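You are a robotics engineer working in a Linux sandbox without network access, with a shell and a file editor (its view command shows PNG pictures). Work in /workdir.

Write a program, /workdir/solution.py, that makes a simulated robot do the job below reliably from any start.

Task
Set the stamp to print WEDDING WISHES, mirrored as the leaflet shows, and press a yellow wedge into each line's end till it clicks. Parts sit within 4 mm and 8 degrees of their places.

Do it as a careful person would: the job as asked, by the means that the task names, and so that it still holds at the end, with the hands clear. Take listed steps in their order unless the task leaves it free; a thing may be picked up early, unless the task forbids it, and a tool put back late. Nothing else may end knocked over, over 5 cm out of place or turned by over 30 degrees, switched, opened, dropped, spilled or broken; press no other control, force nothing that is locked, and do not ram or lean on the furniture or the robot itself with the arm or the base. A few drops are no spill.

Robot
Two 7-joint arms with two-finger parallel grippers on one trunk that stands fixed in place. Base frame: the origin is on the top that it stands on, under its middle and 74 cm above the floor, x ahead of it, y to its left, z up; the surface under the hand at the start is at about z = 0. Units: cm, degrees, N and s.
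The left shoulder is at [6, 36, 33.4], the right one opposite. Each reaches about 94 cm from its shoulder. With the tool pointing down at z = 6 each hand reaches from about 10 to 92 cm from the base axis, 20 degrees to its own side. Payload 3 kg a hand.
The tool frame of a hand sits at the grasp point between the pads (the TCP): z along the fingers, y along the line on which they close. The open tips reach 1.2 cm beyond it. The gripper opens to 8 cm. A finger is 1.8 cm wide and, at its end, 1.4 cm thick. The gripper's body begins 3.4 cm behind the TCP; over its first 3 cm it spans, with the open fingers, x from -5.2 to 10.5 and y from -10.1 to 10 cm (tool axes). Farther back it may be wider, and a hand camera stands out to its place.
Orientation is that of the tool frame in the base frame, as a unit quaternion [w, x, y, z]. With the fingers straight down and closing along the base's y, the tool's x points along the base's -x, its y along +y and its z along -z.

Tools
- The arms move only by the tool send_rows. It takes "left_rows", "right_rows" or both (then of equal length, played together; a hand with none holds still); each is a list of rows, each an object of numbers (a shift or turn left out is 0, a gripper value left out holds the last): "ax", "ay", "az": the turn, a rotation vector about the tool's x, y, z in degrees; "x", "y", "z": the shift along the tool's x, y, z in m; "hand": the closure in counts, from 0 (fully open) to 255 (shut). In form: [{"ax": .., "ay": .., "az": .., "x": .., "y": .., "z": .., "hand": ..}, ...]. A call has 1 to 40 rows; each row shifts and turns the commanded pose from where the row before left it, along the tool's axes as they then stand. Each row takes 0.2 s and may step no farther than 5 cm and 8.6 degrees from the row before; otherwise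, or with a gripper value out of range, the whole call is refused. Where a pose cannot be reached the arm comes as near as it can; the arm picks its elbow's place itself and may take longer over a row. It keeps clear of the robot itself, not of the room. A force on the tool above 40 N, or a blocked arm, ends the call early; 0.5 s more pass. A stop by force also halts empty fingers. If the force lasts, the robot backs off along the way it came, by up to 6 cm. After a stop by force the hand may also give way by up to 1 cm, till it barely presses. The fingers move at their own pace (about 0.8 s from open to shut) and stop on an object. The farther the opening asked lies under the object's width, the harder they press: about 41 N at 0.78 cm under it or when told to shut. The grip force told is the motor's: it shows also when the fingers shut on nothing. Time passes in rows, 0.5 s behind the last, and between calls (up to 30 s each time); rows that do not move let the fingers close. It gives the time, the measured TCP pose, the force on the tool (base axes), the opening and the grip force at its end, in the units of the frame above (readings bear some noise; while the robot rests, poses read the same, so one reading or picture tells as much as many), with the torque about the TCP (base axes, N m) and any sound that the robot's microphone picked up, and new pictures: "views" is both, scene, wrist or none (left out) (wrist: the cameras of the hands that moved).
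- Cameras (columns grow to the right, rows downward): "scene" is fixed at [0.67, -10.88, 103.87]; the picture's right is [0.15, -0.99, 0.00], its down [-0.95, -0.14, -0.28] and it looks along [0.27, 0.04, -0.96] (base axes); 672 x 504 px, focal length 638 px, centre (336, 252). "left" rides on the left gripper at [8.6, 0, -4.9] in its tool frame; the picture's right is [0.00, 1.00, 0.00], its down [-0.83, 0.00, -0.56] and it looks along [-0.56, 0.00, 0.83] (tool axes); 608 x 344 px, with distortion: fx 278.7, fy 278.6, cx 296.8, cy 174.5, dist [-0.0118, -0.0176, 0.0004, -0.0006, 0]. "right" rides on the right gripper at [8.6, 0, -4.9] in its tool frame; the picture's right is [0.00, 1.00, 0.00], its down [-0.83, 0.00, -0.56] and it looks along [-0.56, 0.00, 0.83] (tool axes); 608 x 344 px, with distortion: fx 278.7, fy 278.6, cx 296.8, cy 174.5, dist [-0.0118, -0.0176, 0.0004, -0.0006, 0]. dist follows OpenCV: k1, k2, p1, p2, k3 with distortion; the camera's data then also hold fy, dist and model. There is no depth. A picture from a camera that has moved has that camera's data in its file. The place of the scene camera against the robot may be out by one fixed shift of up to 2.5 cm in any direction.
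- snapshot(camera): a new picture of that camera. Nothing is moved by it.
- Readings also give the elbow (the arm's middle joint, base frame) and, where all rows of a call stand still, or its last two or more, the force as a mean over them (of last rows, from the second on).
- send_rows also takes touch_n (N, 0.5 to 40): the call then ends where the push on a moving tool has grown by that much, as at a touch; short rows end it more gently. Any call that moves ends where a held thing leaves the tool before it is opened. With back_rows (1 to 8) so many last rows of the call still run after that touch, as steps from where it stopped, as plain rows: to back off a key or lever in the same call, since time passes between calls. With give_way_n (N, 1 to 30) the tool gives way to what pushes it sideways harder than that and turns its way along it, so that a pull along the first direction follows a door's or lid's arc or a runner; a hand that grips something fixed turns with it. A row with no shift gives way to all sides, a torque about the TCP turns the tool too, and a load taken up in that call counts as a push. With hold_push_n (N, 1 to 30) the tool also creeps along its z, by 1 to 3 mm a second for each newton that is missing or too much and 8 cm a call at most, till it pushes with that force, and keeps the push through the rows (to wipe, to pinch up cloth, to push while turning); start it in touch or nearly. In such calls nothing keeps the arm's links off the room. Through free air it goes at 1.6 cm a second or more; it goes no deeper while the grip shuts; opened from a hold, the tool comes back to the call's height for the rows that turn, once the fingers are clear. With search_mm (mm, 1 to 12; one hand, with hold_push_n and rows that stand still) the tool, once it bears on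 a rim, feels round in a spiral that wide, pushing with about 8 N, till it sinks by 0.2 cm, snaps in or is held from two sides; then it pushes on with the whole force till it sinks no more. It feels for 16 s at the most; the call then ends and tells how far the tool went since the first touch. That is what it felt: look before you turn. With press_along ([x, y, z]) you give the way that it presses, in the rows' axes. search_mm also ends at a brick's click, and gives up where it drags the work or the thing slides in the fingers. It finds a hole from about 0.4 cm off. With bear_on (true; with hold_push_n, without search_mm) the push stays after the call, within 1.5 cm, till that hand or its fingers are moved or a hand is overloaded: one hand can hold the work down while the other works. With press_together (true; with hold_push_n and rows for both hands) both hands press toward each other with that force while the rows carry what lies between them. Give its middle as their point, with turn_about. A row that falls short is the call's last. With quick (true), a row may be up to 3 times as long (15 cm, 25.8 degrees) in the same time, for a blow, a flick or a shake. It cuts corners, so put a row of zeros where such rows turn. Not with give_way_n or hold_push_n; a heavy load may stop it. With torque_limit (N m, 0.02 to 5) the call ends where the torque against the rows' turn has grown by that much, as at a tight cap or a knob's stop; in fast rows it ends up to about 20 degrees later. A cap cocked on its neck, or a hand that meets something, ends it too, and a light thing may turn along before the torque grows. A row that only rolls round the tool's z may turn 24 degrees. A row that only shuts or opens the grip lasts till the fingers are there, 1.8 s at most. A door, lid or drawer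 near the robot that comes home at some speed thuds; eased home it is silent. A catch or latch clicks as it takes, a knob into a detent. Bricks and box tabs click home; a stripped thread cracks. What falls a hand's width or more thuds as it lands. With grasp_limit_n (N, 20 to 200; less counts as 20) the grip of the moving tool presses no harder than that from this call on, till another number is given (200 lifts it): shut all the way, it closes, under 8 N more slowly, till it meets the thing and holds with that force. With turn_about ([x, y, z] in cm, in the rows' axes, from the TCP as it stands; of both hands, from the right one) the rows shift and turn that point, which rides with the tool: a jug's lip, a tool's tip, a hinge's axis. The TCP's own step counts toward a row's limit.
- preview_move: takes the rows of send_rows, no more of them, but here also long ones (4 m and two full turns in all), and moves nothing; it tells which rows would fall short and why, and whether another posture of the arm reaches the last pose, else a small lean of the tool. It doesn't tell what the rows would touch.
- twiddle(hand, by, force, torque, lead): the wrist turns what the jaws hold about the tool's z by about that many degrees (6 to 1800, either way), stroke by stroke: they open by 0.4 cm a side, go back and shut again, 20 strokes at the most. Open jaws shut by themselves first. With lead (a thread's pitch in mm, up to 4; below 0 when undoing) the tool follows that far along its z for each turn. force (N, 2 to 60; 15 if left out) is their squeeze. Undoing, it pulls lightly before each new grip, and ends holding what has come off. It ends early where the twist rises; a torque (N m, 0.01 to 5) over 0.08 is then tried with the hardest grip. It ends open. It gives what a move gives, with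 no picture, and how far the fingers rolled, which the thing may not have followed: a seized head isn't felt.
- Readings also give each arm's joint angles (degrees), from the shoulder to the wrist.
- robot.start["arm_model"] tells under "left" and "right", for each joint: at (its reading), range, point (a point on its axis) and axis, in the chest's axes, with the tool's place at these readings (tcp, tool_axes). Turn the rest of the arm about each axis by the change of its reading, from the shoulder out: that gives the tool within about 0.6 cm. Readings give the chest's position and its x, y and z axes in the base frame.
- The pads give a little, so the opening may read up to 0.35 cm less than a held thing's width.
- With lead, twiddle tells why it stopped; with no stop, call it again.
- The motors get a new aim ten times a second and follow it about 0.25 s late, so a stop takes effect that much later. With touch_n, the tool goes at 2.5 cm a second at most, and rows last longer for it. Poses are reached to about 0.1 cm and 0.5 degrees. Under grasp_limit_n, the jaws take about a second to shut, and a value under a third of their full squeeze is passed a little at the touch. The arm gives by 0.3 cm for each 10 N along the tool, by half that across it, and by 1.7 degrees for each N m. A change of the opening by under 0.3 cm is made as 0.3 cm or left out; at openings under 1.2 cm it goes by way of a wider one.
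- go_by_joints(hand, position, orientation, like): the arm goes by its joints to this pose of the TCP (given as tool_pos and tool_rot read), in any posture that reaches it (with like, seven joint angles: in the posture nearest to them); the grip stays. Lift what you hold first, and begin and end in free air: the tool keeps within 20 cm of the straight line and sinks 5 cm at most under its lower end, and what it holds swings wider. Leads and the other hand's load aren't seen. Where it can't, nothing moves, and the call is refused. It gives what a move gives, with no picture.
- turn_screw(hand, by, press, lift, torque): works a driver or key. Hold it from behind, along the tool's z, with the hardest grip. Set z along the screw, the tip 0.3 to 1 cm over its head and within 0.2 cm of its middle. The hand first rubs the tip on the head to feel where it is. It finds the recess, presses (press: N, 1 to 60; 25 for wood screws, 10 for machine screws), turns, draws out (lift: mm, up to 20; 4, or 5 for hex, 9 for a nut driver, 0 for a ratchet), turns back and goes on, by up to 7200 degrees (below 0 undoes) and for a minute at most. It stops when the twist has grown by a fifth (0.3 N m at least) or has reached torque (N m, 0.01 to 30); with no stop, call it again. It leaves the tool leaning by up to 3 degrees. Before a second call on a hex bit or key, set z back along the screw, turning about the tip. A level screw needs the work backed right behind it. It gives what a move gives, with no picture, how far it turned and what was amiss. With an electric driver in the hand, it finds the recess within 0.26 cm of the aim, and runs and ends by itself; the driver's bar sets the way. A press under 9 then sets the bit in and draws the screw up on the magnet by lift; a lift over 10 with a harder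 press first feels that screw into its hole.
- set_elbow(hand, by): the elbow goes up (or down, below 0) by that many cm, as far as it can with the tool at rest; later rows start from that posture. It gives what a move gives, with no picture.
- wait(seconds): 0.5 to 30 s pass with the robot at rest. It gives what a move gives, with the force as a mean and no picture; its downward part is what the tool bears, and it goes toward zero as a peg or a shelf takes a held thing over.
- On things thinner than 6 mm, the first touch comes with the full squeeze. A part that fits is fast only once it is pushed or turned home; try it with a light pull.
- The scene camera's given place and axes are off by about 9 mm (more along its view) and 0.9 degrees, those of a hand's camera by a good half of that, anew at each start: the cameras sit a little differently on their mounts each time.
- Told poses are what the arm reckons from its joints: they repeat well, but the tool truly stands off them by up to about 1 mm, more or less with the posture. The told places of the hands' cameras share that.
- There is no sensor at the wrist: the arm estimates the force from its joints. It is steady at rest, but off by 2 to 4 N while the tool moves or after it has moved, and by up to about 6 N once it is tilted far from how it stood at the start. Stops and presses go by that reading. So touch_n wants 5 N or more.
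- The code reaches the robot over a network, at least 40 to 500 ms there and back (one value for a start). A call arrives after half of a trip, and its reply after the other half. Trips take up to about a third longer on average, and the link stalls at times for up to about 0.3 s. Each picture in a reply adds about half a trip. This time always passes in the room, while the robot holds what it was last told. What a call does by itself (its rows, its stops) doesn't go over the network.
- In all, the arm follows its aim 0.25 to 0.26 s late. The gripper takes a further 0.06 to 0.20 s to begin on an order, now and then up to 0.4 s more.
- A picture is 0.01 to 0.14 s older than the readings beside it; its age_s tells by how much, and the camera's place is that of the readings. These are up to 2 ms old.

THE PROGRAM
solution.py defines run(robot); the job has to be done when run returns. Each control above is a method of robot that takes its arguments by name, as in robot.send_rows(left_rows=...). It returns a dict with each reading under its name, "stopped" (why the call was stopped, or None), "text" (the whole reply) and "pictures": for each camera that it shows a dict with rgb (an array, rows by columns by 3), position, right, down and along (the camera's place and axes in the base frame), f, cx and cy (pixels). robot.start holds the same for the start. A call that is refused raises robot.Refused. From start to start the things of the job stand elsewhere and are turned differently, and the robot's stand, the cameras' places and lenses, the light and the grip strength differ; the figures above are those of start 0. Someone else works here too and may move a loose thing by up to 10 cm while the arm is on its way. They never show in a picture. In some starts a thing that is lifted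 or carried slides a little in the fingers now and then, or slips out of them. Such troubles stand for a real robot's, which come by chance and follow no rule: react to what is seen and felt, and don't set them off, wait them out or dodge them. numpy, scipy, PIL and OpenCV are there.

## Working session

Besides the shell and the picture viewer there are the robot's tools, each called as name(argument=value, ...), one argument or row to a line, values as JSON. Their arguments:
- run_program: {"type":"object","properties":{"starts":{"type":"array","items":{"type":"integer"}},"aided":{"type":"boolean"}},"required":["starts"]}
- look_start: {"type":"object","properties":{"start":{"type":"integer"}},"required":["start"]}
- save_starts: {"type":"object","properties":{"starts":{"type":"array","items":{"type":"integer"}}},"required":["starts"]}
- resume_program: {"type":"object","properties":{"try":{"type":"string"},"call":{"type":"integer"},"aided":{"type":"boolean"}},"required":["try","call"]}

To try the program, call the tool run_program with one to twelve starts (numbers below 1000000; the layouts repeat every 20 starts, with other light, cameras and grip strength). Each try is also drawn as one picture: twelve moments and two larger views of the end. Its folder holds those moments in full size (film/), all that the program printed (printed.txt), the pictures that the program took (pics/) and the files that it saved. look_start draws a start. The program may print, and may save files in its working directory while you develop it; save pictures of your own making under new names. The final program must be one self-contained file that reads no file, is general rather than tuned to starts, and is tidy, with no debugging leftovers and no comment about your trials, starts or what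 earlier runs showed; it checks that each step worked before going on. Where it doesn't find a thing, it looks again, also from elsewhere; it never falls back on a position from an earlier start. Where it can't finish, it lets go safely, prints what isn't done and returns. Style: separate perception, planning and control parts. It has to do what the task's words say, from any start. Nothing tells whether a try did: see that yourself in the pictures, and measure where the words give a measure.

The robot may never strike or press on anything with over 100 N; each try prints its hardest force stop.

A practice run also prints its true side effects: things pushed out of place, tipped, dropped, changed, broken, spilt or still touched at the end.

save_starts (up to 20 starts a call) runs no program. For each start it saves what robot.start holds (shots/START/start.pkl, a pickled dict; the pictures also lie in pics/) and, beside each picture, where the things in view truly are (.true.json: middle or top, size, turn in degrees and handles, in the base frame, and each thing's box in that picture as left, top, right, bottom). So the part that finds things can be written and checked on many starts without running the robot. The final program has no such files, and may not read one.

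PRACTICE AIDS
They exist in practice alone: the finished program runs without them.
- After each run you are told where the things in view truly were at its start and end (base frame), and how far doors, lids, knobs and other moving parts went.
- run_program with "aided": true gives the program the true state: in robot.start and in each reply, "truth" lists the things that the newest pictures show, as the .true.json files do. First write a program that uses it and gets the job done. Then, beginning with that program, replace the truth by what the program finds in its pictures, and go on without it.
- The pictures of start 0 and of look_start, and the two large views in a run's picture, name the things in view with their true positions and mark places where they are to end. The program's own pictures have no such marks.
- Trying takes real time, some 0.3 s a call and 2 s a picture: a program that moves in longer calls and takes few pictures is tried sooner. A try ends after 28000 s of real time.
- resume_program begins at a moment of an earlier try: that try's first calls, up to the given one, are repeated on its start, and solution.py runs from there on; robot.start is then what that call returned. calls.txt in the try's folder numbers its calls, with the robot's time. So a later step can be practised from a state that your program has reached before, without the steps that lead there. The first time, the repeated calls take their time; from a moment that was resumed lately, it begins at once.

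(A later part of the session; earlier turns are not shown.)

```bash
cd /workdir; cat src/10_basics.py src/20_view.py src/25_fit.py
```

```text
"""Sets the greeting stamp to WEDDING WISHES and locks both lines with their wedges.

Units are cm, degrees, N and s. A pose is a 4 x 4 matrix in the robot's base frame.
The file has four parts: geometry, perception, planning and control.
"""
import itertools
from collections import Counter
from contextlib import suppress
from dataclasses import dataclass
from functools import cached_property

import cv2
import numpy as np
from scipy.optimize import least_squares
from scipy.spatial.transform import Rotation

# =====================================================================================
# Geometry: poses and the shapes of the things
# =====================================================================================

UP = np.array([0.0, 0.0, 1.0])
CORNER_SIGNS = np.array(list(itertools.product((-1.0, 1.0), repeat=3)))

# Holder frame: origin under its middle, x toward the lines' first letters, y toward the top line.
HOLDER_SIZE = np.array([17.03, 8.83, 2.7])
GROOVE_WIDTH = 2.28
GROOVE_FLOOR = 1.8
LINES = (("WEDDING", 2.055, 14.05), ("WISHES", -2.055, 12.23))  # word, groove's y and length

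# Part frame: origin in its middle, x along the line, y toward the letter's top, z out of the type.
WEDGE = "wedge"
BLOCK_SIZE = np.array([1.8, 2.2, 2.2])
WEDGE_SIZE = np.array([1.2, 2.2, 1.8])
RELIEF = 0.18  # the red type stands this far proud of the wood
TRAY_SIZE = np.array([26.2, 26.2, 99.0])
TRAY_FLOOR = 0.4
TRAY_RIM = 1.2
CLOTH_HEIGHT, CLOTH_SLOPE = 4.0, 0.8


def pose(position=(0, 0, 0), turn=(0, 0, 0)):
    """The pose with this position and this rotation vector."""
    result = np.eye(4)
    result[:3, :3] = cv2.Rodrigues(np.radians(np.asarray(turn, float)))[0]
    result[:3, 3] = position
    return result


def flat_pose(position, yaw):
    return pose(position, (0, 0, yaw))


def shifted(frame, shift):
    """The frame moved along the base's axes."""
    return pose(shift) @ frame


def inverse(frame):
    result = np.eye(4)
    result[:3, :3] = frame[:3, :3].T
    result[:3, 3] = -frame[:3, :3].T @ frame[:3, 3]
    return result


def transform(frame, points):
    return np.asarray(points, float) @ frame[:3, :3].T + frame[:3, 3]


def turn_of(frame):
    return Rotation.from_matrix(frame[:3, :3]).as_rotvec(degrees=True)


def yaw_of(frame):
    return np.degrees(np.arctan2(frame[1, 0], frame[0, 0]))


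def lean_of(frame):
    """The angle between the frame's z and the vertical."""
    return np.degrees(np.arccos(np.clip(frame[2, 2], -1, 1)))


def tilt_of(frame):
    """The angle between the vertical and the nearest of the frame's axes."""
    return np.degrees(np.arccos(min(np.abs(frame[2, :3]).max(), 1)))


def wrap(angle):
    return (angle + 180.0) % 360.0 - 180.0


def heading(angle):
    return np.array([np.cos(np.radians(angle)), np.sin(np.radians(angle)), 0.0])


def unit(vectors):
    return vectors / np.maximum(np.linalg.norm(vectors, axis=-1, keepdims=True), 1e-9)


def gap(a, b):
    """The level distance between two poses."""
    return float(np.linalg.norm(a[:2, 3] - b[:2, 3]))


def lattice(low, high, spacing):
    axes = [np.linspace(a, b, int(np.ceil(abs(b - a) / spacing)) + 1) for a, b in zip(low, high)]
    return np.array(list(itertools.product(*axes)))


def size_of(kind):
    return WEDGE_SIZE if kind == WEDGE else BLOCK_SIZE


def corners(frame, size):
    return transform(frame, CORNER_SIGNS * size / 2)


def box_distance(points, frame, size):
    """Distances of points from a box, below zero inside it."""
    beyond = np.abs(transform(inverse(frame), points)) - size / 2
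    return np.linalg.norm(np.maximum(beyond, 0), axis=-1) + np.minimum(beyond.max(-1), 0)


def rod_distance(points, start, end):
    """Distances of points from the line between two ends."""
    run = np.subtract(end, start)
    share = np.clip((points - start) @ run / (run @ run), 0, 1)
    return np.linalg.norm(points - start - share[..., None] * run, axis=-1)


def squared(frame, direction):
    """The frame turned in its place, as little as brings one of its axes along the direction."""
    axes = np.vstack([frame[:3, :3].T, -frame[:3, :3].T])
    axis = axes[np.argmax(axes @ direction)]
    turn = unit(np.cross(axis, direction)) * np.degrees(np.arccos(min(axis @ direction, 1.0)))
    return pose(frame[:3, 3], turn) @ pose(turn=turn_of(frame))


def settled(frame, size, level):
    """Where a box comes to rest on this level, when it drops onto its lowest face."""
    frame = squared(frame, UP)
    return shifted(frame, UP * (level - corners(frame, size)[:, 2].min()))


def finger_corners(opening, side):
    """The corners of one finger in the tool frame, as two convex pieces."""
    sections = ((1.2, 0.9, 0.0, 1.4), (-0.9, 0.95, 0.0, 1.6), (-3.4, 1.1, 1.0, 2.8))
    rings = [[(x, side * (opening / 2 + y), z) for x in (-half, half) for y in (inner, outer)]
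             for z, half, inner, outer in sections]
    return [np.array(rings[0] + rings[1]), np.array(rings[1] + rings[2])]


@dataclass(eq=False)
class Part:
    """A letter block or a wedge. A block that hides its type goes by a letter that is missing."""
    kind: str
    pose: np.ndarray
    score: float = 0.0

    @property
    def size(self):
        return size_of(self.kind)

    @property
    def upright(self):
        return lean_of(self.pose) < 8

    def carried_by(self, frame):
        """This part, given in a frame, as seen from outside of that frame."""
        return Part(self.kind, frame @ self.pose, self.score)


def list_slots():
    """The parts as they are to sit in the holder's frame, in the order of the job."""
    letters, wedges = [], []
    for word, y, length in LINES:
        for k, letter in enumerate(word):
            x = length / 2 - (k + 0.5) * BLOCK_SIZE[0]
            letters.append(Part(letter, pose((x, y, GROOVE_FLOOR + BLOCK_SIZE[2] / 2))))
        wedges.append(Part(WEDGE, pose((-len(word) * BLOCK_SIZE[0] / 2, y, GROOVE_FLOOR + WEDGE_SIZE[2] / 2))))
    return letters + wedges


SLOTS = list_slots()


# =====================================================================================
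# Perception
# =====================================================================================

class Lens:
    """A hand camera's optics, and the correction of its told place on the hand."""

    def __init__(self, picture):
        self.focal = np.array([picture["f"], picture.get("fy", picture["f"])])
        self.centre = np.array([picture["cx"], picture["cy"]])
        self.dist = np.asarray(picture.get("dist", np.zeros(5)), float)
        self.correction = np.eye(4)
        self.floor = 0.0  # the table's height as this arm reckons it, taken off all its poses
        rows, columns = picture["rgb"].shape[:2]
        pixels = np.stack(np.meshgrid(np.arange(columns), np.arange(rows)), -1).astype(float)
        matrix = np.array([[self.focal[0], 0, self.centre[0]],
                           [0, self.focal[1], self.centre[1]], [0, 0, 1]])
        flat = cv2.undistortPoints(pixels.reshape(-1, 1, 2), matrix, self.dist)
        self.rays = np.dstack([flat.reshape(rows, columns, 2), np.ones((rows, columns))])

    def project(self, points):
        """Pixels of points in the camera's frame; those out of its field land far outside."""
        depth = np.maximum(points[..., 2], 0.3)
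        x, y = points[..., 0] / depth, points[..., 1] / depth
        k1, k2, p1, p2, k3 = self.dist
        r2 = np.minimum(x * x + y * y, 2.0)
        radial = 1 + r2 * (k1 + r2 * (k2 + r2 * k3))
        x, y = (x * radial + 2 * p1 * x * y + p2 * (r2 + 2 * x * x),
                y * radial + p1 * (r2 + 2 * y * y) + 2 * p2 * x * y)
        return np.stack([x, y], -1) * self.focal + self.centre


def sample(image, pixels):
    """The image's values at pixels of any shape, zero outside it."""
    flat = np.clip(pixels, -1e4, 1e4).reshape(-1, 2).astype(np.float32)
    padded = np.pad(flat, ((0, -len(flat) % 256 + 256), (0, 0))).reshape(-1, 256, 2)
    values = cv2.remap(image, padded[..., 0], padded[..., 1], cv2.INTER_LINEAR)
    return values.reshape(-1, *image.shape[2:])[:len(flat)].reshape(
        *pixels.shape[:-1], *image.shape[2:])


class View:
    """One picture of a hand camera, with the state of that hand."""

    def __init__(self, picture, lens, tool, opening):
        self.lens, self.told_tool, self.opening = lens, tool, opening
        self.rgb = cv2.GaussianBlur(picture["rgb"].astype(np.float32), (0, 0), 0.6)
        axes = np.array([picture["right"], picture["down"], picture["along"]], float).T
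        self.told_camera = pose(picture["position"], Rotation.from_matrix(axes).as_rotvec(degrees=True))
        self.held = None  # the corners of what the fingers hold, in the tool frame

    @property
    def tool(self):
        return shifted(self.told_tool, -self.lens.floor * UP)

    @property
    def camera(self):
        return shifted(self.told_camera @ self.lens.correction, -self.lens.floor * UP)

    @property
    def eye(self):
        return self.camera[:3, 3]

    @cached_property
    def redness(self):
        red, green, _ = cv2.split(self.rgb)
        return (red - green) / (red + green + 20)

    @cached_property
    def yellowness(self):
        red, green, blue = cv2.split(self.rgb)
        warm = np.minimum(red, green)
        return (warm - blue) / (warm + blue + 20)

    def project(self, points):
        return self.lens.project(transform(inverse(self.camera), points))

    def toward(self, point, height):
        """Where the line of sight to a point is at this height."""
        return point + (self.eye - point) * (height - point[2]) / (self.eye[2] - point[2])

    def free_mask(self, solids=(), margin=3, with_held=True):
        """One where neither the hand, nor what it holds, nor the given convex solids show."""
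        pieces = finger_corners(self.opening, 1) + finger_corners(self.opening, -1)
        if with_held and self.held is not None:
            pieces.append(self.held)
        hidden = np.zeros(self.rgb.shape[:2], np.uint8)
        for solid in [transform(self.tool, piece) for piece in pieces] + list(solids):
            if transform(inverse(self.camera), solid)[:, 2].min() > 0.5:
                outline = np.clip(self.project(solid), -3000, 3000).round().astype(np.int32)
                cv2.fillConvexPoly(hidden, cv2.convexHull(outline), 1)
        hidden[[0, -1]] = hidden[:, [0, -1]] = 1
        hidden = cv2.dilate(hidden, np.ones((2 * margin + 1, 2 * margin + 1), np.uint8))
        return 1 - hidden.astype(np.float32)


class Plan:
    """A level grid on which pictures are laid out as if seen from straight above."""

    def __init__(self, low, high, height, scale):
        self.low, self.scale = np.asarray(low, float), scale
        x, y = np.meshgrid(np.arange(low[0], high[0], 1 / scale),
                           np.arange(low[1], high[1], 1 / scale))
        self.points = np.dstack([x, y, np.full(x.shape, float(height))])

    def draw(self, view, image):
        """The image on the grid, and where the view has a free sight of the grid."""
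        pixels = view.project(self.points)
        return sample(image, pixels), sample(view.free_mask(), pixels) > 0.99

    def blend(self, views, feature):
        """The mean of a feature over all views, and where any of them sees the grid."""
        drawn = [self.draw(view, feature(view)) for view in views]
        count = sum(seen.astype(np.float32) for _, seen in drawn)
        return sum(image * seen for image, seen in drawn) / np.maximum(count, 1), count > 0


def find_rectangle(plan, image, size, yaws, allowed=1.0):
    """The level pose at which a rectangle stands out most from its surround, and by how much."""
    reach = np.ceil(np.linalg.norm(size) / 2 + 2.5)
    offsets = Plan((-reach, -reach), (reach + 0.1, reach + 0.1), 0, plan.scale).points
    scores = []
    for yaw in yaws:
        depth = box_distance(offsets, flat_pose((0, 0, 0), yaw), np.array([*size, 99]))
        inside, around = depth < 0, (depth > 0.3) & (depth < 2.2)
        kernel = inside / inside.sum() - around / around.sum()
        scores.append(allowed * cv2.filter2D(image, -1, kernel, borderType=cv2.BORDER_REPLICATE))
    k, row, column = np.unravel_index(np.argmax(scores), np.shape(scores))
    return flat_pose(plan.points[row, column] * [1, 1, 0], yaws[k]), scores[k][row, column]


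# ---- Fitting poses ----

def soften(errors):
    """Shrinks large errors, so that their squares add up to a Cauchy loss."""
    return np.sign(errors) * np.sqrt(np.log1p(errors ** 2))


def gauss_newton(errors, x, steps, rounds=8):
    """Minimises the sum of squared errors, with derivatives taken over the given steps."""
    now = errors(x)
    for _ in range(rounds):
        slopes = np.array([(errors(x + step) - now) / step.sum() for step in np.diag(steps)]).T
        change = -np.linalg.lstsq(slopes, now, rcond=None)[0]
        for share in (1.0, 0.4, 0.1):
            then = errors(x + share * change)
            if then @ then < now @ now:
                break
        else:
            return x
        x, now = x + share * change, then
        if np.all(np.abs(share * change) < 0.15 * steps):
            break
    return x


class Freedom:
    """The ways in which a pose may differ from a guess: spread tells how far, for three shifts
    and three turns along the axes of a frame (the base's if none); zero holds that one fixed."""

    def __init__(self, guess, spread, axes=None):
        self.free = np.flatnonzero(spread)
        self.spread = np.asarray(spread, float)[self.free]
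        self.steps = np.array([0.03, 0.03, 0.03, 1.0, 1.0, 1.0])[self.free]
        self.pivot = pose(guess[:3, 3], (0, 0, 0) if axes is None else turn_of(axes))
        self.local = inverse(self.pivot) @ guess
        self.start = np.zeros(len(self.free))

    def __call__(self, x):
        full = np.zeros(6)
        full[self.free] = x
        return self.pivot @ pose(full[:3], full[3:]) @ self.local

    def solve(self, errors, x):
        """The values at which the errors of the pose, and its difference, are least."""
        return gauss_newton(lambda x: np.r_[errors(self(x)), x / self.spread], x, self.steps)
```

```bash
cd /workdir; cat src/30_holder.py src/35_font.py src/40_parts.py src/45_boxes.py
```

```text
# ---- The holder, by its edges ----

@dataclass
class Edges:
    """Sample points on a thing's edges in its own frame, each with the edge's direction and
    the direction across it in which the brightness falls (if polar) or merely changes."""
    points: np.ndarray
    along: np.ndarray
    across: np.ndarray
    polar: np.ndarray

    def __getitem__(self, chosen):
        return Edges(self.points[chosen], self.along[chosen], self.across[chosen],
                     self.polar[chosen])


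def match_edges(view, frame, edges, free, reach):
    """Looks across each edge for its best place within so many pixels. Gives the edges' points,
    the pixels found, the normals in the picture, and the share of edges that were found."""
    def pixels(points):
        return view.project(transform(frame, points))

    at = pixels(edges.points)
    tangent = unit(pixels(edges.points + 0.01 * edges.along) - at)
    normal = np.c_[-tangent[:, 1], tangent[:, 0]]
    normal *= np.sign(((pixels(edges.points + 0.01 * edges.across) - at) * normal).sum(1))[:, None]
    steps = np.arange(-reach - 1, reach + 1.01, 0.5)
    track = at[:, None] + steps[:, None] * normal[:, None]
    profile = np.log(np.mean([sample(view.rgb, track + k * tangent[:, None])
                              for k in (-2, -1, 0, 1, 2)], 0) + 25)
    linear = np.exp(profile)
    change = (linear[:, 4:] - linear[:, :-4]) / linear.mean((1, 2), keepdims=True)
    strength = np.where(edges.polar[:, None], -change.sum(-1) / 1.7, np.linalg.norm(change, axis=-1))
    strength *= sample(free, track[:, 2:-2]) > 0.99
    best, rows = strength.argmax(1), np.arange(len(at))
    inner = best.clip(1, strength.shape[1] - 2)
    before, peak, after = (strength[rows, inner + k] for k in (-1, 0, 1))
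    offset = steps[inner + 2] + 0.25 * (before - after) / np.minimum(before - 2 * peak + after, -1e-6)
    visible = sample(free, at) > 0.99
    found = visible & (best == inner) & (peak > 0.06) & (before != 0) & (after != 0)
    matched = (at + offset[:, None] * normal)[found]
    return edges.points[found], matched, normal[found], int(visible.sum())


def holder_edges(holder, eye):
    """The edges of the holder's top that show sharply from this eye point."""
    rows = []
    rims = [(0.0, HOLDER_SIZE[:2], 1.1, 1)]
    rims += [(y, np.array([length, GROOVE_WIDTH]), 0.3, -1) for _, y, length in LINES]
    for y, size, corner, outward in rims:
        for axis, side in itertools.product((0, 1), (-1, 1)):
            span = size[1 - axis] / 2 - corner
            normal, along = side * np.eye(3)[axis], np.eye(3)[1 - axis]
            for t in np.linspace(-span, span, int(span * 3) + 3):
                point = np.array([0, y, HOLDER_SIZE[2]]) + normal * size[axis] / 2 + along * t
                rows.append((*point, *along, *(normal * outward), outward))
    rows = np.array(rows)
    points, across, outer = rows[:, :3], rows[:, 6:9], rows[:, 9] > 0
    facing = (unit(transform(inverse(holder), eye) - points) * across).sum(1)
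    wall_shows = facing > 0.12
    return Edges(points, rows[:, 3:6], across, wall_shows)[wall_shows | outer & (facing < -0.03)]


def match_holder(view, holder, contents, reach):
    solids = [corners(holder @ part.pose, part.size + 0.1) for part in contents]
    return match_edges(view, holder, holder_edges(holder, view.eye), view.free_mask(solids), reach)


def edge_errors(views, frame, matches):
    """How many pixels the edges of a thing at this pose lie off those that were found."""
    return np.concatenate([((view.project(transform(frame, points)) - pixels) * normals).sum(1)
                           for view, (points, pixels, normals, _) in zip(views, matches)])


def agreement(views, frame, matches, within=0.9):
    agreeing = np.sum(np.abs(edge_errors(views, frame, matches)) < within)
    return agreeing / max(sum(match[3] for match in matches), 1)


def fit_holder(views, guess, contents=(), slack=0.03, level=3.0, reaches=(12, 8, 5, 3, 2.5)):
    """Fits the holder's pose to its edges. Gives the pose and the share of edges that agree.
    It may be off by level along the table, and by slack out of its plane."""
    freedom = Freedom(guess, (level, level, slack, 3 * slack, 3 * slack, 7 * level))
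    x = freedom.start
    for reach in reaches:
        matches = [match_holder(view, freedom(x), contents, reach) for view in views]
        if sum(len(match[0]) for match in matches) < 20:
            return guess, 0.0
        x = freedom.solve(lambda frame: soften(edge_errors(views, frame, matches) / max(0.4, reach / 5)), x)
    return freedom(x), agreement(views, freedom(x), matches)


def seek_holder(views, guess, contents=(), slack=0.03):
    """Fits the holder from ever farther starts round the guess, till one fits well."""
    best = (guess, 0.0)
    for start in sorted(itertools.product((-1.8, -0.9, 0, 0.9, 1.8), repeat=2), key=np.linalg.norm):
        fit = fit_holder(views, guess @ pose((*start, 0)), contents, slack)
        best = fit if fit[1] > best[1] else best
        if best[1] > 0.85:
            break
    return best


def pinkness(view):
    """High on the holder's red-brown wood, low on the table, the mat and the trays."""
    red, green, blue = cv2.split(view.rgb)
    tint = (red - green) / (red + green + 20) - 0.6 * (green - blue) / (green + blue + 20)
    return np.clip(tint, -0.03, 0.12)


def views_of(views, holder):
    """The views that show most of the holder, those with the fullest sight first."""
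    top = transform(holder, Plan(-HOLDER_SIZE / 2, HOLDER_SIZE / 2, HOLDER_SIZE[2], 1).points)
    shares = [sample(view.free_mask(), view.project(top)).mean() for view in views]
    order = np.argsort([0.003 * np.linalg.norm(view.eye - holder[:3, 3]) - share
                        for view, share in zip(views, shares)])
    return [views[k] for k in order if shares[k] > 0.6]


def find_holder(views, leaflet, contents=(), slack=0.5):
    """Searches the views for the holder. Gives its pose, or None."""
    plan = Plan((2, -50), (62, 50), HOLDER_SIZE[2], 2)
    image, seen = plan.blend(views, pinkness)
    image[~seen] = 0.02
    allowed = leaflet.distance(plan.points * [1, 1, 0]) > 3.5
    guess, _ = find_rectangle(plan, image, HOLDER_SIZE[:2], np.arange(0, 180, 4), allowed)
    showing = views_of(views, guess)[:1]
    if not showing:
        return None
    holder, share = max((seek_holder(showing, guess @ flat_pose((0, 0, 0), flip), contents, slack)
                         for flip in (0, 180)), key=lambda fit: fit[1])
    return flat_pose(holder[:3, 3] * [1, 1, 0], yaw_of(holder)) if share > 0.6 else None


def calibrate(views, holder):
    """Corrects the place of one hand's camera from its views of the holder, and gives the holder's
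    pose. Where the views disagree, as when the holder was moved meanwhile, it gives None."""
    lens = views[0].lens
    matches = [match_holder(view, seek_holder([view], holder, slack=1.0)[0], (), 2.5) for view in views]

    def placed(x):
        lens.correction = pose(x[:3], x[3:6])
        return holder @ pose(x[6:9], (0, 0, x[9]))

    x = np.zeros(10)
    for scale in (10.0, 2.0, 0.7):
        x = least_squares(lambda x: np.r_[edge_errors(views, placed(x), matches), x[:6] * scale], x,
                          loss="cauchy", f_scale=scale).x
    holder = placed(x)
    if abs(holder[2, 3]) > 0.8 or any(agreement([view], holder, [match], 2.5) < 0.6 for view, match in zip(views, matches)):
        lens.correction = np.eye(4)
        return None
    lens.floor = holder[2, 3]
    return shifted(holder, -lens.floor * UP)


# ---- Letter blocks and wedges, by drawing them and comparing the drawing with the picture ----

# The strokes of the mirrored type as seen from above, in the part frame.
STROKE_WIDTH = 0.275
STROKES = {
    "D": [[(0.46, -0.75), (0.46, 0.75), (-0.07, 0.75), (-0.41, 0.55), (-0.54, 0.0), (-0.41, -0.55),
           (-0.07, -0.75), (0.46, -0.75)]],
    "E": [[(-0.45, 0.75), (0.46, 0.75), (0.46, -0.75), (-0.45, -0.75)], [(0.46, 0.0), (-0.3, 0.0)]],
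    "G": [[(-0.47, 0.6), (-0.2, 0.77), (0.15, 0.77), (0.42, 0.55), (0.54, 0.05), (0.44, -0.49),
           (0.17, -0.74), (-0.2, -0.75), (-0.52, -0.56), (-0.52, -0.07), (-0.1, -0.06)]],
    "H": [[(-0.49, 0.75), (-0.49, -0.75)], [(0.49, 0.75), (0.49, -0.75)], [(-0.49, 0.0), (0.49, 0.0)]],
    "I": [[(0.0, 0.75), (0.0, -0.75)], [(-0.24, 0.75), (0.24, 0.75)], [(-0.24, -0.75), (0.24, -0.75)]],
    "N": [[(0.49, -0.74), (0.49, 0.74), (-0.49, -0.74), (-0.49, 0.74)]],
    "S": [[(-0.45, 0.58), (-0.19, 0.76), (0.23, 0.75), (0.48, 0.5), (0.39, 0.16), (-0.39, -0.16),
           (-0.48, -0.5), (-0.23, -0.75), (0.19, -0.76), (0.45, -0.58)]],
    "W": [[(-0.58, 0.74), (-0.3, -0.74), (0.0, 0.32), (0.3, -0.74), (0.58, 0.74)]],
}
REVERSIBLE = ("H", "I", "N", "S", WEDGE)  # these are the same after half a turn
GLYPH_SCALE, GLYPH_REACH = 40, 2.5


def glyph_distances(strokes):
    """A map of the distance from the type's outline, below zero on the type."""
    grid = Plan((-GLYPH_REACH,) * 2, (GLYPH_REACH,) * 2, 0, GLYPH_SCALE).points[..., :2]
    nearest = np.min([rod_distance(grid, start, end)
                      for stroke in strokes for start, end in zip(stroke, stroke[1:])], 0)
    return (nearest - STROKE_WIDTH / 2).astype(np.float32)


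GLYPHS = {letter: glyph_distances(strokes) for letter, strokes in STROKES.items()}
WEDGE_TAPER = 0.1
WEDGE_OUTLINE = np.array([(x * (0.6 - narrowing), y * 1.1, z) for x in (-1, 1) for y in (-1, 1)
                          for z, narrowing in ((0.9, 0), (-0.4, 0), (-0.9, WEDGE_TAPER))])


def glyph_at(letter, places):
    pixels = ((np.clip(places, -2.4, 2.4) + GLYPH_REACH) * GLYPH_SCALE).astype(np.float32)
    return cv2.remap(GLYPHS[letter], pixels[..., 0], pixels[..., 1], cv2.INTER_LINEAR)


def standardise(values, weights):
    values = (values - np.sum(values * weights ** 2) / np.sum(weights ** 2)) * weights
    return values.ravel() / (np.linalg.norm(values) + 1e-6)


class Patch:
    """The piece of a view round a part's coloured area: the red type, or the whole wedge."""

    def __init__(self, view, kind, frame, solids=(), held=False):
        self.view, self.kind, self.to_camera = view, kind, inverse(view.camera)
        wedge = kind == WEDGE
        area = (corners(frame, WEDGE_SIZE + 0.7) if wedge
                else corners(frame @ pose((0, 0, BLOCK_SIZE[2] / 2 - RELIEF)), BLOCK_SIZE * [1, 1, 0]))
        facing = unit(view.eye - area.mean(0)) @ frame[:3, 2]
        self.scale = view.lens.focal[0] / np.linalg.norm(view.eye - area.mean(0))
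        outline = np.clip(view.project(area), -3000, 3000).round().astype(np.int32)
        region = cv2.fillConvexPoly(np.zeros(view.rgb.shape[:2], np.uint8), cv2.convexHull(outline), 1)
        weights = region * view.free_mask(solids, 1 if held else 3, not held)
        whole = max(cv2.contourArea(cv2.convexHull(outline)), 40)
        self.usable = weights.sum() > (0.3 if held else 0.7) * whole and (wedge or facing > 0.2)
        if self.usable:
            left, top, width, height = cv2.boundingRect(cv2.dilate(region, np.ones((7, 7), np.uint8)))
            self.window = np.s_[top:top + height, left:left + width]
            self.weights, self.rays = weights[self.window], view.lens.rays[self.window]
            self.colour = (np.clip(view.yellowness[self.window], -0.05, 0.3) if wedge
                           else np.maximum(view.redness[self.window], 0.08))
            self.wanted = standardise(self.colour, self.weights)

    def draw(self, frame):
        """How much of each pixel the colour covers with the part at this pose."""
        local = self.to_camera @ frame
        if self.kind == WEDGE:
            outline = transform(local, WEDGE_OUTLINE)
            outline = (outline[:, :2] / outline[:, 2:]).astype(np.float32)
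            outline = cv2.convexHull(outline)[:, 0]
            inward = unit(np.roll(outline, -1, 0) - outline) @ [[0, 1], [-1, 0]]
            depth = (self.rays[..., :2] @ inward.T - (outline * inward).sum(1)).min(-1)
            depth *= self.view.lens.focal[0]
        else:
            eye, rays = inverse(local)[:3, 3], self.rays @ local[:3, :3]
            slopes = rays[..., :2] / np.minimum(rays[..., 2:], -1e-3)
            levels = BLOCK_SIZE[2] / 2 - RELIEF * np.array([0, 0.45, 0.9])
            depth = -self.scale * np.min([glyph_at(self.kind, eye[:2] + slopes * (level - eye[2]))
                                          for level in levels], 0)
        return cv2.GaussianBlur(np.clip(0.5 + depth / 1.5, 0, 1), (0, 0), 1.0)

    def errors(self, frame):
        return standardise(self.draw(frame), self.weights) - self.wanted

    def score(self, frame):
        """The correlation with the picture; zero where the colours are not those of a part."""
        cover = self.draw(frame)
        on, off = (cover > 0.6) & (self.weights > 0), (cover < 0.2) & (self.weights > 0)
        if min(on.sum(), off.sum()) < 8 or self.colour[on].mean() - self.colour[off].mean() < 0.09:
            return 0.0
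        _, green, blue = self.view.rgb[self.window][off].mean(0)
        if self.kind != WEDGE and green - blue < 0.045 * (green + blue):
            return 0.0
        return float(standardise(cover, self.weights) @ self.wanted)


def fit_part(views, kind, guess, spread, solids=(), held=False, axes=None):
    """Fits a part's pose to the views. Gives a Part with its score."""
    freedom = Freedom(guess, spread, axes)
    x, patches = freedom.start, []
    for _ in range(2):
        patches = [Patch(view, kind, freedom(x), solids, held) for view in views]
        patches = [patch for patch in patches if patch.usable]
        if not patches:
            return Part(kind, guess, 0.0)
        x = freedom.solve(lambda frame: np.concatenate([20 * p.errors(frame) for p in patches]), x)
    return Part(kind, freedom(x), float(np.mean([patch.score(freedom(x)) for patch in patches])))


def turned_glyphs():
    """Every letter at every tenth degree, as rows to correlate a 2.6 cm wide patch with."""
    grid = Plan((-1.3, -1.3), (1.31, 1.31), 0, 10).points
    disc = (np.linalg.norm(grid, axis=-1) < 1.25).astype(float)
    names = [(letter, yaw) for letter in GLYPHS
             for yaw in range(0, 180 if letter in REVERSIBLE else 360, 10)]
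    drawn = [glyph_at(letter, transform(flat_pose((0, 0, 0), -yaw), grid)[..., :2]) for letter, yaw in names]
    rows = [standardise(cv2.GaussianBlur(np.clip(0.5 - 10 * d, 0, 1), (0, 0), 1.0), disc) for d in drawn]
    return grid, disc, names, np.array(rows)


GLYPH_GRID, GLYPH_DISC, GLYPH_NAMES, GLYPH_ROWS = turned_glyphs()


def guess_letters(view, face, reach=0.3):
    """The likeliest letters on a face (a frame at the type's level), as (score, letter, pose)."""
    shifts = Plan((-reach, -reach), (reach + 0.01, reach + 0.01), 0, 10).points.reshape(-1, 3)
    pixels = view.project(transform(face, GLYPH_GRID + shifts[:, None, None]))
    patches = sample(np.maximum(view.redness, 0.12), pixels)
    scores = np.array([standardise(patch, GLYPH_DISC) for patch in patches]) @ GLYPH_ROWS.T
    guesses = {}
    for k in np.argsort(scores.max(0)):
        letter, yaw = GLYPH_NAMES[k]
        middle = shifts[scores[:, k].argmax()] - UP * (BLOCK_SIZE[2] - RELIEF) / 2
        guesses[letter] = (scores[:, k].max(), letter, face @ flat_pose(middle, yaw))
    return sorted(guesses.values(), key=lambda guess: -guess[0])


def colour_spots(view, excess, height, least):
    """Points at the given height round which the view shows a part-sized spot of a colour."""
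    reach = 1.25 * (view.eye[2] - height) + 3
    plan = Plan(view.eye - reach, view.eye + reach, height, 5)
    image, seen = plan.draw(view, excess)
    image = image * seen
    near = cv2.GaussianBlur(image, (0, 0), 0.8 * plan.scale)
    peaks = (near == cv2.dilate(near, np.ones((9, 9), np.uint8))) & (near > least)
    return plan.points[peaks & (np.linalg.norm((plan.points - view.eye)[..., :2], axis=-1) < reach)]


# ---- Parts that don't show their type, by their edges ----

def box_edges(kind, eye):
    """The edges of a part's body that show from an eye point in its own frame."""
    size = size_of(kind) - (kind != WEDGE) * RELIEF * UP
    centre = (size - size_of(kind)) / 2
    rows, axes = [], np.eye(3)
    for axis, first, second in itertools.product(range(3), (-1, 1), (-1, 1)):
        a, b = first * axes[(axis + 1) % 3], second * axes[(axis + 2) % 3]
        middle = centre + (a + b) * size / 2
        sight = unit(eye - middle)
        facing = sorted([sight @ a, sight @ b])
        if facing[1] > 0.2 and not -0.03 < facing[0] < 0.2:
            for t in np.linspace(-0.32, 0.32, 5) * size[axis]:
                rows.append((*(middle + t * axes[axis]), *axes[axis], *np.cross(axes[axis], sight)))
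    rows = np.array(rows).reshape(-1, 9)
    if kind == WEDGE:
        rows[:, 0] *= np.interp(rows[:, 2], (-0.9, -0.4), (1 - WEDGE_TAPER / 0.6, 1))
    return Edges(rows[:, :3], rows[:, 3:6], rows[:, 6:], np.zeros(len(rows), bool))


def fit_box(views, kind, guess, spread, solids=(), held=False, axes=None, reaches=(4, 3, 2)):
    """Fits a part to its edges. Gives a Part whose score is the share of edges that agree."""
    freedom = Freedom(guess, spread, axes)
    masks = [view.free_mask(solids, 1 if held else 3, not held) for view in views]
    x = freedom.start
    for reach in reaches:
        frame = freedom(x)
        matches = [match_edges(view, frame, box_edges(kind, transform(inverse(frame), view.eye)), mask, reach)
                   for view, mask in zip(views, masks)]
        if sum(len(match[0]) for match in matches) < 8:
            return Part(kind, guess, 0.0)
        x = freedom.solve(lambda frame: soften(edge_errors(views, frame, matches) / 0.6), x)
    return Part(kind, freedom(x), agreement(views, freedom(x), matches, 0.8))
```

```bash
cd /workdir; cat src/50_scene.py src/55_find.py src/57_strays.py
```

```text
# ---- What the hands have to keep clear of ----

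@dataclass
class Leaflet:
    """Its frame lies in the middle of its foot, with x pointing away from the robot."""
    frame: np.ndarray
    width: float = 42.0
    HEIGHT = 26.5
    LEAN = 26.8

    def distance(self, points):
        """Distances from the leaflet and the space under it."""
        x, y, z = np.moveaxis(transform(inverse(self.frame), points), -1, 0)
        front = z * np.sin(np.radians(self.LEAN)) - x * np.cos(np.radians(self.LEAN))
        return np.maximum(np.maximum(front, np.abs(y) - self.width / 2), z - self.HEIGHT)


def find_leaflet(views):
    """Finds the line where the table's wood gives way to the leaflet's white foot, or None."""
    plan = Plan((34, -64), (68, 64), 0.2, 4)
    votes, count = 0, 0
    for view in views:
        image, seen = plan.draw(view, view.rgb + 10)
        red, green, blue = cv2.split(image + 1e-3)
        warmth = (red - blue) / (red + blue)
        white = (np.abs(warmth) < 0.13) & (np.abs(1 - (red + blue) / (2 * green)) < 0.07)
        foot = white & (np.roll(warmth, 5, 1) > warmth + 0.06)
        seen &= np.roll(seen, 5, 1)
        foot = cv2.dilate((foot & seen).astype(np.uint8), np.ones((1, 5), np.uint8))
        votes, count = votes + np.where(foot, 1.0, -0.3) * seen, count + seen
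    votes = (votes / np.maximum(count, 1)).astype(np.float32)
    best, frame = 12.0 * plan.scale, None
    across = np.arange(-21 * plan.scale, 21 * plan.scale + 1)
    for yaw in range(-20, 21):
        kernel = np.zeros((len(across), 65), np.float32)
        kernel[np.arange(len(across)), 32 - np.round(across * np.tan(np.radians(yaw))).astype(int)] = 1
        scores = cv2.filter2D(votes, -1, kernel, borderType=cv2.BORDER_CONSTANT)
        if scores.max() > best:
            best = scores.max()
            frame = flat_pose(plan.points[scores >= 0.97 * best].mean(0) - [0.5, 0, 0.2], yaw)
    return None if frame is None else Leaflet(frame)


def find_trays(views):
    """The poses of the blue and the green tray, as far as they show."""
    def blue(view):
        return (view.rgb[..., 2] > 1.1 * view.rgb[..., 1]).astype(np.float32)

    def light_green(view):
        red, green, blue = cv2.split(view.rgb)
        return ((green > 1.08 * red) & (green > 1.08 * blue) & (red > 0.8 * blue)).astype(np.float32)

    plan = Plan((2, -70), (66, 70), TRAY_RIM, 2)
    fits = [find_rectangle(plan, plan.blend(views, colour)[0], TRAY_SIZE[:2], np.arange(-44, 46, 2))
            for colour in (blue, light_green)]
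    return [frame for frame, contrast in fits if contrast > 0.35]


def find_cloths(views, plan, leaflet):
    """Where on the plan a chequered napkin or a yellow rag lies."""
    def gaudy(view):
        return ((view.redness > 0.3) | (view.yellowness > 0.33)).astype(np.float32)

    marked = (plan.blend(views, gaudy)[0] > 0.4) & (leaflet.distance(plan.points * [1, 1, 0]) > 1)
    disc = [cv2.getStructuringElement(cv2.MORPH_ELLIPSE, (int(cm * plan.scale) | 1,) * 2) for cm in (2.5, 6, 1.5)]
    joined = cv2.morphologyEx(marked.astype(np.uint8), cv2.MORPH_CLOSE, disc[0])
    _, labels = cv2.connectedComponents(joined)
    broad = np.unique(labels[cv2.erode(joined, disc[1], borderValue=0) > 0])
    return cv2.dilate(np.isin(labels, broad).astype(np.uint8), disc[2]) > 0


class Scene:
    """What is known of the table. Loose parts are in the base frame, seated ones in the holder's."""

    def __init__(self):
        self.leaflet = Leaflet(flat_pose((45, 0, 0), 0), 80)  # a wide berth till it has been seen
        self.holder = None
        self.loose, self.seated = [], {}
        self.plan = Plan((0, -80), (70, 80), 2.0, 4)
        self.levels = np.zeros(self.plan.points.shape[:2], np.float32)  # what a part would stand on
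        self.heights = self.levels.copy()  # with the trays' rims and the cloths

    def map_table(self, views):
        self.levels[:], self.heights[:] = 0, 0
        for tray in find_trays(views):
            depth = box_distance(self.plan.points, tray, TRAY_SIZE)
            self.levels[depth < 0] = self.heights[depth < 0] = TRAY_FLOOR
            self.heights[(depth > -1.3) & (depth < 0.6)] = TRAY_RIM
        cloths = find_cloths(views, self.plan, self.leaflet).astype(np.uint8)
        inside = cv2.distanceTransform(cloths, cv2.DIST_L2, 5) / self.plan.scale
        self.heights = np.maximum(self.heights, np.minimum(CLOTH_SLOPE * inside, CLOTH_HEIGHT))

    def look_up(self, grid, points):
        cells = np.rint((points[..., :2] - self.plan.low) * self.plan.scale).astype(int)
        return grid[cells[..., 1].clip(0, grid.shape[0] - 1), cells[..., 0].clip(0, grid.shape[1] - 1)]

    def from_holder(self, points):
        """Level distances from the holder's outline."""
        if self.holder is None:
            return np.full(np.shape(points)[:-1], np.inf)
        return box_distance(points, self.holder, HOLDER_SIZE * [1, 1, 99])

    def height_at(self, points):
        return np.maximum(self.look_up(self.heights, points), HOLDER_SIZE[2] * (self.from_holder(points) < 0.2))

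    def level_at(self, points):
        """The height of the table or the tray."""
        return self.look_up(self.levels, points)

    def on_holder(self, part):
        return self.from_holder(part.pose[:3, 3]) < 1.0

    def may_hold_part(self, point):
        return self.leaflet.distance(point * [1, 1, 0]) > 0.5 and self.look_up(self.heights, point) < TRAY_RIM + 0.1

    def add(self, part):
        """Takes in a loose part, in place of any that was thought to be there."""
        self.loose = [known for known in self.loose if gap(known.pose, part.pose) > 1.5] + [part]

    def missing(self):
        """The kinds of the parts whose places aren't known."""
        known = Counter(part.kind for part in self.loose + list(self.seated.values()))
        return list((Counter(slot.kind for slot in SLOTS) - known).elements())

    def seated_parts(self):
        return [part.carried_by(self.holder) for part in self.seated.values()]


# ---- Finding the parts ----

LEVEL_FREEDOM = (1, 1, 0, 0, 0, 20)


def face_colour(view, frame, size):
    """The mean colour of the middle of a box's upper face."""
    points = transform(frame, CORNER_SIGNS * size * 0.22) * [1, 1, 0]
    top = corners(frame, size)[:, 2].max()
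    return sample(view.rgb, view.project(points + top * UP)).mean(0)


def is_yellow(colour):
    red, green, blue = colour
    return blue < 0.64 * green and 0.97 * green < red < 1.45 * green


def letter_at(view, spot, solids=()):
    """The upright block whose type lies about at this point."""
    guesses = guess_letters(view, pose(spot))
    fits = [fit_part([view], letter, frame, LEVEL_FREEDOM, solids)
            for score, letter, frame in guesses[:2] if score > max(0.6, guesses[0][0] - 0.12)]
    return max((part for part in fits if part.score > 0.92), key=lambda part: part.score, default=None)


def refine_wedge(view, guess, spread=LEVEL_FREEDOM, solids=()):
    """Fits a wedge by its colour, then by its edges. Gives None where that is no wedge."""
    rough = fit_part([view], WEDGE, guess, LEVEL_FREEDOM, solids)
    fine = fit_box([view], WEDGE, rough.pose, spread, solids, reaches=(3, 2.5, 2))
    if rough.score > 0.7 and fine.score > 0.65 and is_yellow(face_colour(view, fine.pose, WEDGE_SIZE)):
        return Part(WEDGE, fine.pose, (rough.score + fine.score) / 2)
    return None


def wedge_at(view, spot, solids=()):
    """The upright wedge whose middle lies about at this point."""
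    patch = Patch(view, WEDGE, pose(spot), solids)
    if not patch.usable:
        return None
    score, yaw = max((patch.score(flat_pose(spot, yaw)), yaw) for yaw in range(0, 180, 15))
    return refine_wedge(view, flat_pose(spot, yaw), solids=solids) if score > 0.5 else None


def upright_parts(view, scene):
    """The loose upright parts that one view shows on the table and the trays."""
    found = []
    searches = ((letter_at, np.clip(view.redness - 0.22, 0, 0.3), 0.008, BLOCK_SIZE[2] - RELIEF / 2),
                (wedge_at, np.clip(view.yellowness - 0.2, 0, 0.1), 0.012, WEDGE_SIZE[2] / 2))
    for identify, excess, least, rise in searches:
        for spot in colour_spots(view, excess, rise + TRAY_FLOOR / 2, least):
            clear = all(np.linalg.norm(part.pose[:2, 3] - spot[:2]) > 2 for part in found)
            if clear and scene.may_hold_part(spot) and scene.from_holder(spot) > 0.5:
                part = identify(view, view.toward(spot, rise + scene.level_at(spot)))
                found += [part] if part else []
    return found


def merge_sightings(parts):
    """Keeps the best of the sightings at each place."""
    merged = []
    for part in sorted(parts, key=lambda part: (part.kind == WEDGE, -part.score)):
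        if all(gap(part.pose, other.pose) > 1.5 for other in merged):
            merged.append(part)
    return merged


def locate_loose(view, part, scene):
    """Measures anew a loose part that should be near where it was. Gives None if it isn't."""
    solids = [corners(other.pose, other.size) for other in scene.loose + scene.seated_parts()
              if other is not part and gap(other.pose, part.pose) > 1.5]
    solids = [solid for solid in solids
              if np.linalg.norm(solid.mean(0) - view.eye) < np.linalg.norm(part.pose[:3, 3] - view.eye)]
    if not part.upright or scene.on_holder(part):
        found = fit_box([view], part.kind, part.pose, (0.3, 0.3, 0, 0, 0, 5), solids, reaches=(6, 4, 3, 2))
        return found if found.score > 0.4 else None
    level = flat_pose(part.pose[:3, 3], yaw_of(part.pose))
    if part.kind == WEDGE:
        found = refine_wedge(view, level, solids=solids)
    else:
        found = letter_at(view, level[:3, 3] + UP * (BLOCK_SIZE[2] - RELIEF) / 2, solids)
    if found is None or found.kind != part.kind:
        return None
    if part.kind in REVERSIBLE and found.pose[:3, 0] @ part.pose[:3, 0] < 0:
        found.pose = found.pose @ flat_pose((0, 0, 0), 180)
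    return found if found.pose[:3, 0] @ part.pose[:3, 0] > np.cos(np.radians(20)) else None


def locate_held(view, part):
    """Measures how a part that is held upright lies in the fingers. Gives it in the tool frame,
    or None. Its shift across the line of sight shows best; a large one is a slide downward."""
    guess, sight = view.tool @ part.pose, view.tool @ pose(turn=(0, -52, 0))
    across, along = sight[:3, 0], sight[:3, 2]
    fit = max((fit_part([view], part.kind, shifted(guess, shift * across), (0.3, 0.05, 0, 0, 0, 0), held=True, axes=sight)
               for shift in (0, 0.3, -0.3, 0.6)), key=lambda fit: fit.score)
    shift = (fit.pose - guess)[:3, 3] @ across
    if shift > 0.2:
        fit = fit_part([view], part.kind, shifted(fit.pose, 0.6 * shift * along), (0.3, 0.05, 0.02, 0, 2, 0), held=True, axes=sight)
    good = fit.score > (0.7 if part.kind == WEDGE else 0.86) and abs(shift) < 0.65
    return fit.carried_by(inverse(view.tool)) if good else None


def locate_seated(view, slot, holder):
    """Measures the part that should sit in a slot. Gives it in the holder's frame, or None."""
    guess = holder @ slot.pose
    if slot.kind == WEDGE:
        return slot if is_yellow(face_colour(view, guess, WEDGE_SIZE)) else None
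    fit = fit_part([view], slot.kind, guess, (0.4, 0.05, 0.02, 1, 1, 2), axes=holder).carried_by(inverse(holder))
    off = inverse(slot.pose) @ fit.pose
    return fit if fit.score > 0.88 and np.abs(off[:3, 3]).max() < 0.7 and lean_of(off) < 6 else None


# ---- Parts that have toppled, or lie where they fell ----

QUARTER_TURNS = Rotation.create_group("O")


def part_colour(view, wedge):
    """One where the view has a wedge's yellow, or else a block's light wood or red type."""
    _, green, blue = cv2.split(view.rgb)
    wood = (view.redness > 0.035) & (green - blue > 0.05 * (green + blue + 20)) & (view.yellowness < 0.33)
    return (view.yellowness > 0.27 if wedge else wood | (view.redness > 0.3)).astype(np.float32)


def enclosure(image, seen):
    """For each cell of a plan, how strong the weakest of the edges are that lie 4 to 14 cells round it."""
    valid = cv2.erode(seen.astype(np.float32), np.ones((7, 7)))[..., None]
    slopes = [cv2.Sobel(cv2.GaussianBlur(image, (0, 0), 1.0), -1, *order, scale=0.25) * valid
              for order in ((1, 0), (0, 1))]
    strengths = []
    for x, y, _ in map(heading, range(0, 360, 30)):
        ray = cv2.line(np.zeros((31, 31), np.uint8), *[(round(15 + r * x), round(15 + r * y)) for r in (4, 14)], 1)
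        strengths.append(cv2.dilate(np.linalg.norm(x * slopes[0] + y * slopes[1], axis=-1), ray, borderValue=0))
    return np.sort(strengths, 0)[:3].mean(0)


def stray_spots(view, scene, wedge):
    """Places where a view shows a small patch of a part's colour that has edges all round it and
    belongs to no known part, as (contrast, point), the clearest first."""
    plan = Plan(view.eye - 28, view.eye + 28, 2.0, 8)
    unknown = view.free_mask([corners(part.pose, part.size + 0.2) for part in scene.loose + scene.seated_parts()], 1)
    inside = cv2.blur(plan.draw(view, part_colour(view, wedge) * unknown)[0], (7, 7)) > 0.85
    by_cloth = cv2.dilate(scene.look_up(scene.heights, plan.points), np.ones((41, 41))) > TRAY_RIM + 0.1
    contrast = enclosure(*plan.draw(view, np.log(view.rgb + 25))) * inside * np.where(by_cloth, 0.3, 1)
    contrast = cv2.GaussianBlur(contrast, (0, 0), 2.0)
    peaks = (contrast == cv2.dilate(contrast, np.ones((25, 25)))) & (contrast > 0.05)
    return sorted((spot for spot in zip(contrast[peaks], plan.points[peaks]) if scene.may_hold_part(spot[1])),
                  key=lambda spot: -spot[0])


def edge_tensor(view, solids):
    """For each pixel the squared slopes of the colours (xx, xy, yy); zero where the sight isn't free."""
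    image = cv2.GaussianBlur(np.log(view.rgb + 25), (0, 0), 1.0)
    dx, dy = (cv2.Sobel(image, -1, *order, scale=0.125) for order in ((1, 0), (0, 1)))
    tensor = np.dstack([(a * b).sum(-1) for a, b in ((dx, dx), (dx, dy), (dy, dy))])
    tensor /= tensor[..., :1] + tensor[..., 2:] + 0.03 ** 2
    return cv2.GaussianBlur(tensor * view.free_mask(solids)[..., None], (0, 0), 1.5)


def box_support(view, tensor, size, middles, turns):
    """For each of many poses of a box, how well the picture's edges run along those of the box."""
    sides = np.array([np.roll((0, a, b), k) for k in range(3) for a in (-1, 1) for b in (-1, 1)])
    axes = turns.as_matrix().transpose(0, 2, 1)
    eye = np.einsum("nij,nj->ni", axes, view.eye - middles)
    shows = (sides * eye[:, None] > size / 2 + 1.0).any(-1)
    ends = [view.project(middles[:, None] + (sides + end * (sides == 0)) * size / 2 @ axes) for end in (-0.6, 0.6)]
    x, y = np.moveaxis(unit(ends[1] - ends[0]), -1, 0)
    xx, xy, yy = np.moveaxis(sample(tensor, np.linspace(*ends, 3)).mean(0), -1, 0)
    return (((y * y - x * x) * (xx - yy) - 4 * x * y * xy) * shows).sum(1) / np.maximum(shows.sum(1), 6)


def seek_box(views, size, spot, heights, solids):
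    """The pose at which a box fits the views best, with its middle between two heights, near the
    first view's line of sight to a spot. Poses are drawn by lot, and the best improved by random steps."""
    lots = np.random.default_rng(0)
    tensors = [edge_tensor(view, solids) for view in views]

    def support(middles, turns):
        return sum(box_support(view, tensor, size, middles, turns) for view, tensor in zip(views, tensors))

    middles = views[0].toward(spot, lots.uniform(*heights, (16000, 1))) + lots.normal(0, (0.55, 0.55, 0), (16000, 3))
    resting = Rotation.from_rotvec(lots.uniform(0, 7, (6000, 1)) * UP) * QUARTER_TURNS[lots.integers(24, size=6000)]
    turns = Rotation.concatenate([resting, Rotation.random(10000, lots)])
    best = np.argsort(-support(middles, turns))[:80]
    for step in np.geomspace(0.2, 0.04, 8):
        noise = lots.normal(0, step, (len(best), 25, 6)) * (np.arange(25) > 0)[:, None]
        middles = middles[best.repeat(25)] + noise[..., :3].reshape(-1, 3)
        turns = Rotation.from_rotvec(0.8 * noise[..., 3:].reshape(-1, 3)) * turns[best.repeat(25)]
        scores = support(middles, turns).reshape(-1, 25)
        best = 25 * np.arange(len(best)) + scores.argmax(1)
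    return pose(middles[scores.argmax()], turns[scores.argmax()].as_rotvec(degrees=True))


def share_of(views, feature, points, solids):
    """The mean of a feature at those of the points that the views show; None if they show few."""
    values = [value for view in views for value in sample(feature(view), view.project(points))[
        sample(view.free_mask(solids), view.project(points)) > 0.99]]
    return np.mean(values) if len(values) > len(points) / 2 else None


def type_evidence(views, frame, solids):
    """1 if the views show red type on the block's upper face, -1 if they show bare wood, else 0."""
    face = transform(frame, lattice((-0.55, -0.8, BLOCK_SIZE[2] / 2), (0.55, 0.8, BLOCK_SIZE[2] / 2), 0.1))
    facing = [view for view in views if unit(view.eye - face[0]) @ frame[:3, 2] > 0.3]
    share = share_of(facing, lambda view: (view.redness > 0.24).astype(np.float32), face, solids)
    return 0 if share is None else np.sign(share - 0.1)


def identify_stray(views, kind, spot, scene):
    """Fits a part of this kind, lying any way up, to the view that showed a spot and to views
    from all round it. Gives None where that is no such part."""
    solids = [corners(part.pose, part.size) for part in scene.loose + scene.seated_parts()]
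    relief = (kind != WEDGE) * RELIEF * UP
    heights = (0.5, 5.5 if scene.from_holder(spot) < 2 else 2.3)
    body = seek_box(views, size_of(kind) - relief, spot, heights, solids)
    turns = [pose(turn=turn.as_rotvec(degrees=True)) for turn in QUARTER_TURNS if turn.apply((1, 0, 0)).sum() > 0]
    fits = [fit_box(views, kind, body @ turn @ pose(relief / 2), (0.3, 0.3, 0.3, 8, 8, 8), solids, reaches=(6, 4, 3, 2))
            for turn in turns]
    part = max(fits, key=lambda fit: fit.score - min(tilt_of(fit.pose), 6) / 60
               + (kind != WEDGE and type_evidence(views, fit.pose, solids) / 3))
    core = transform(part.pose, lattice(-0.3 * part.size, 0.3 * part.size, 0.4))
    coloured = share_of(views, lambda view: part_colour(view, kind == WEDGE), core, solids)
    if part.score < 0.45 or not coloured or coloured < 0.92:
        return None
    return Part(kind, squared(part.pose, UP), part.score) if tilt_of(part.pose) < 4 else part
```

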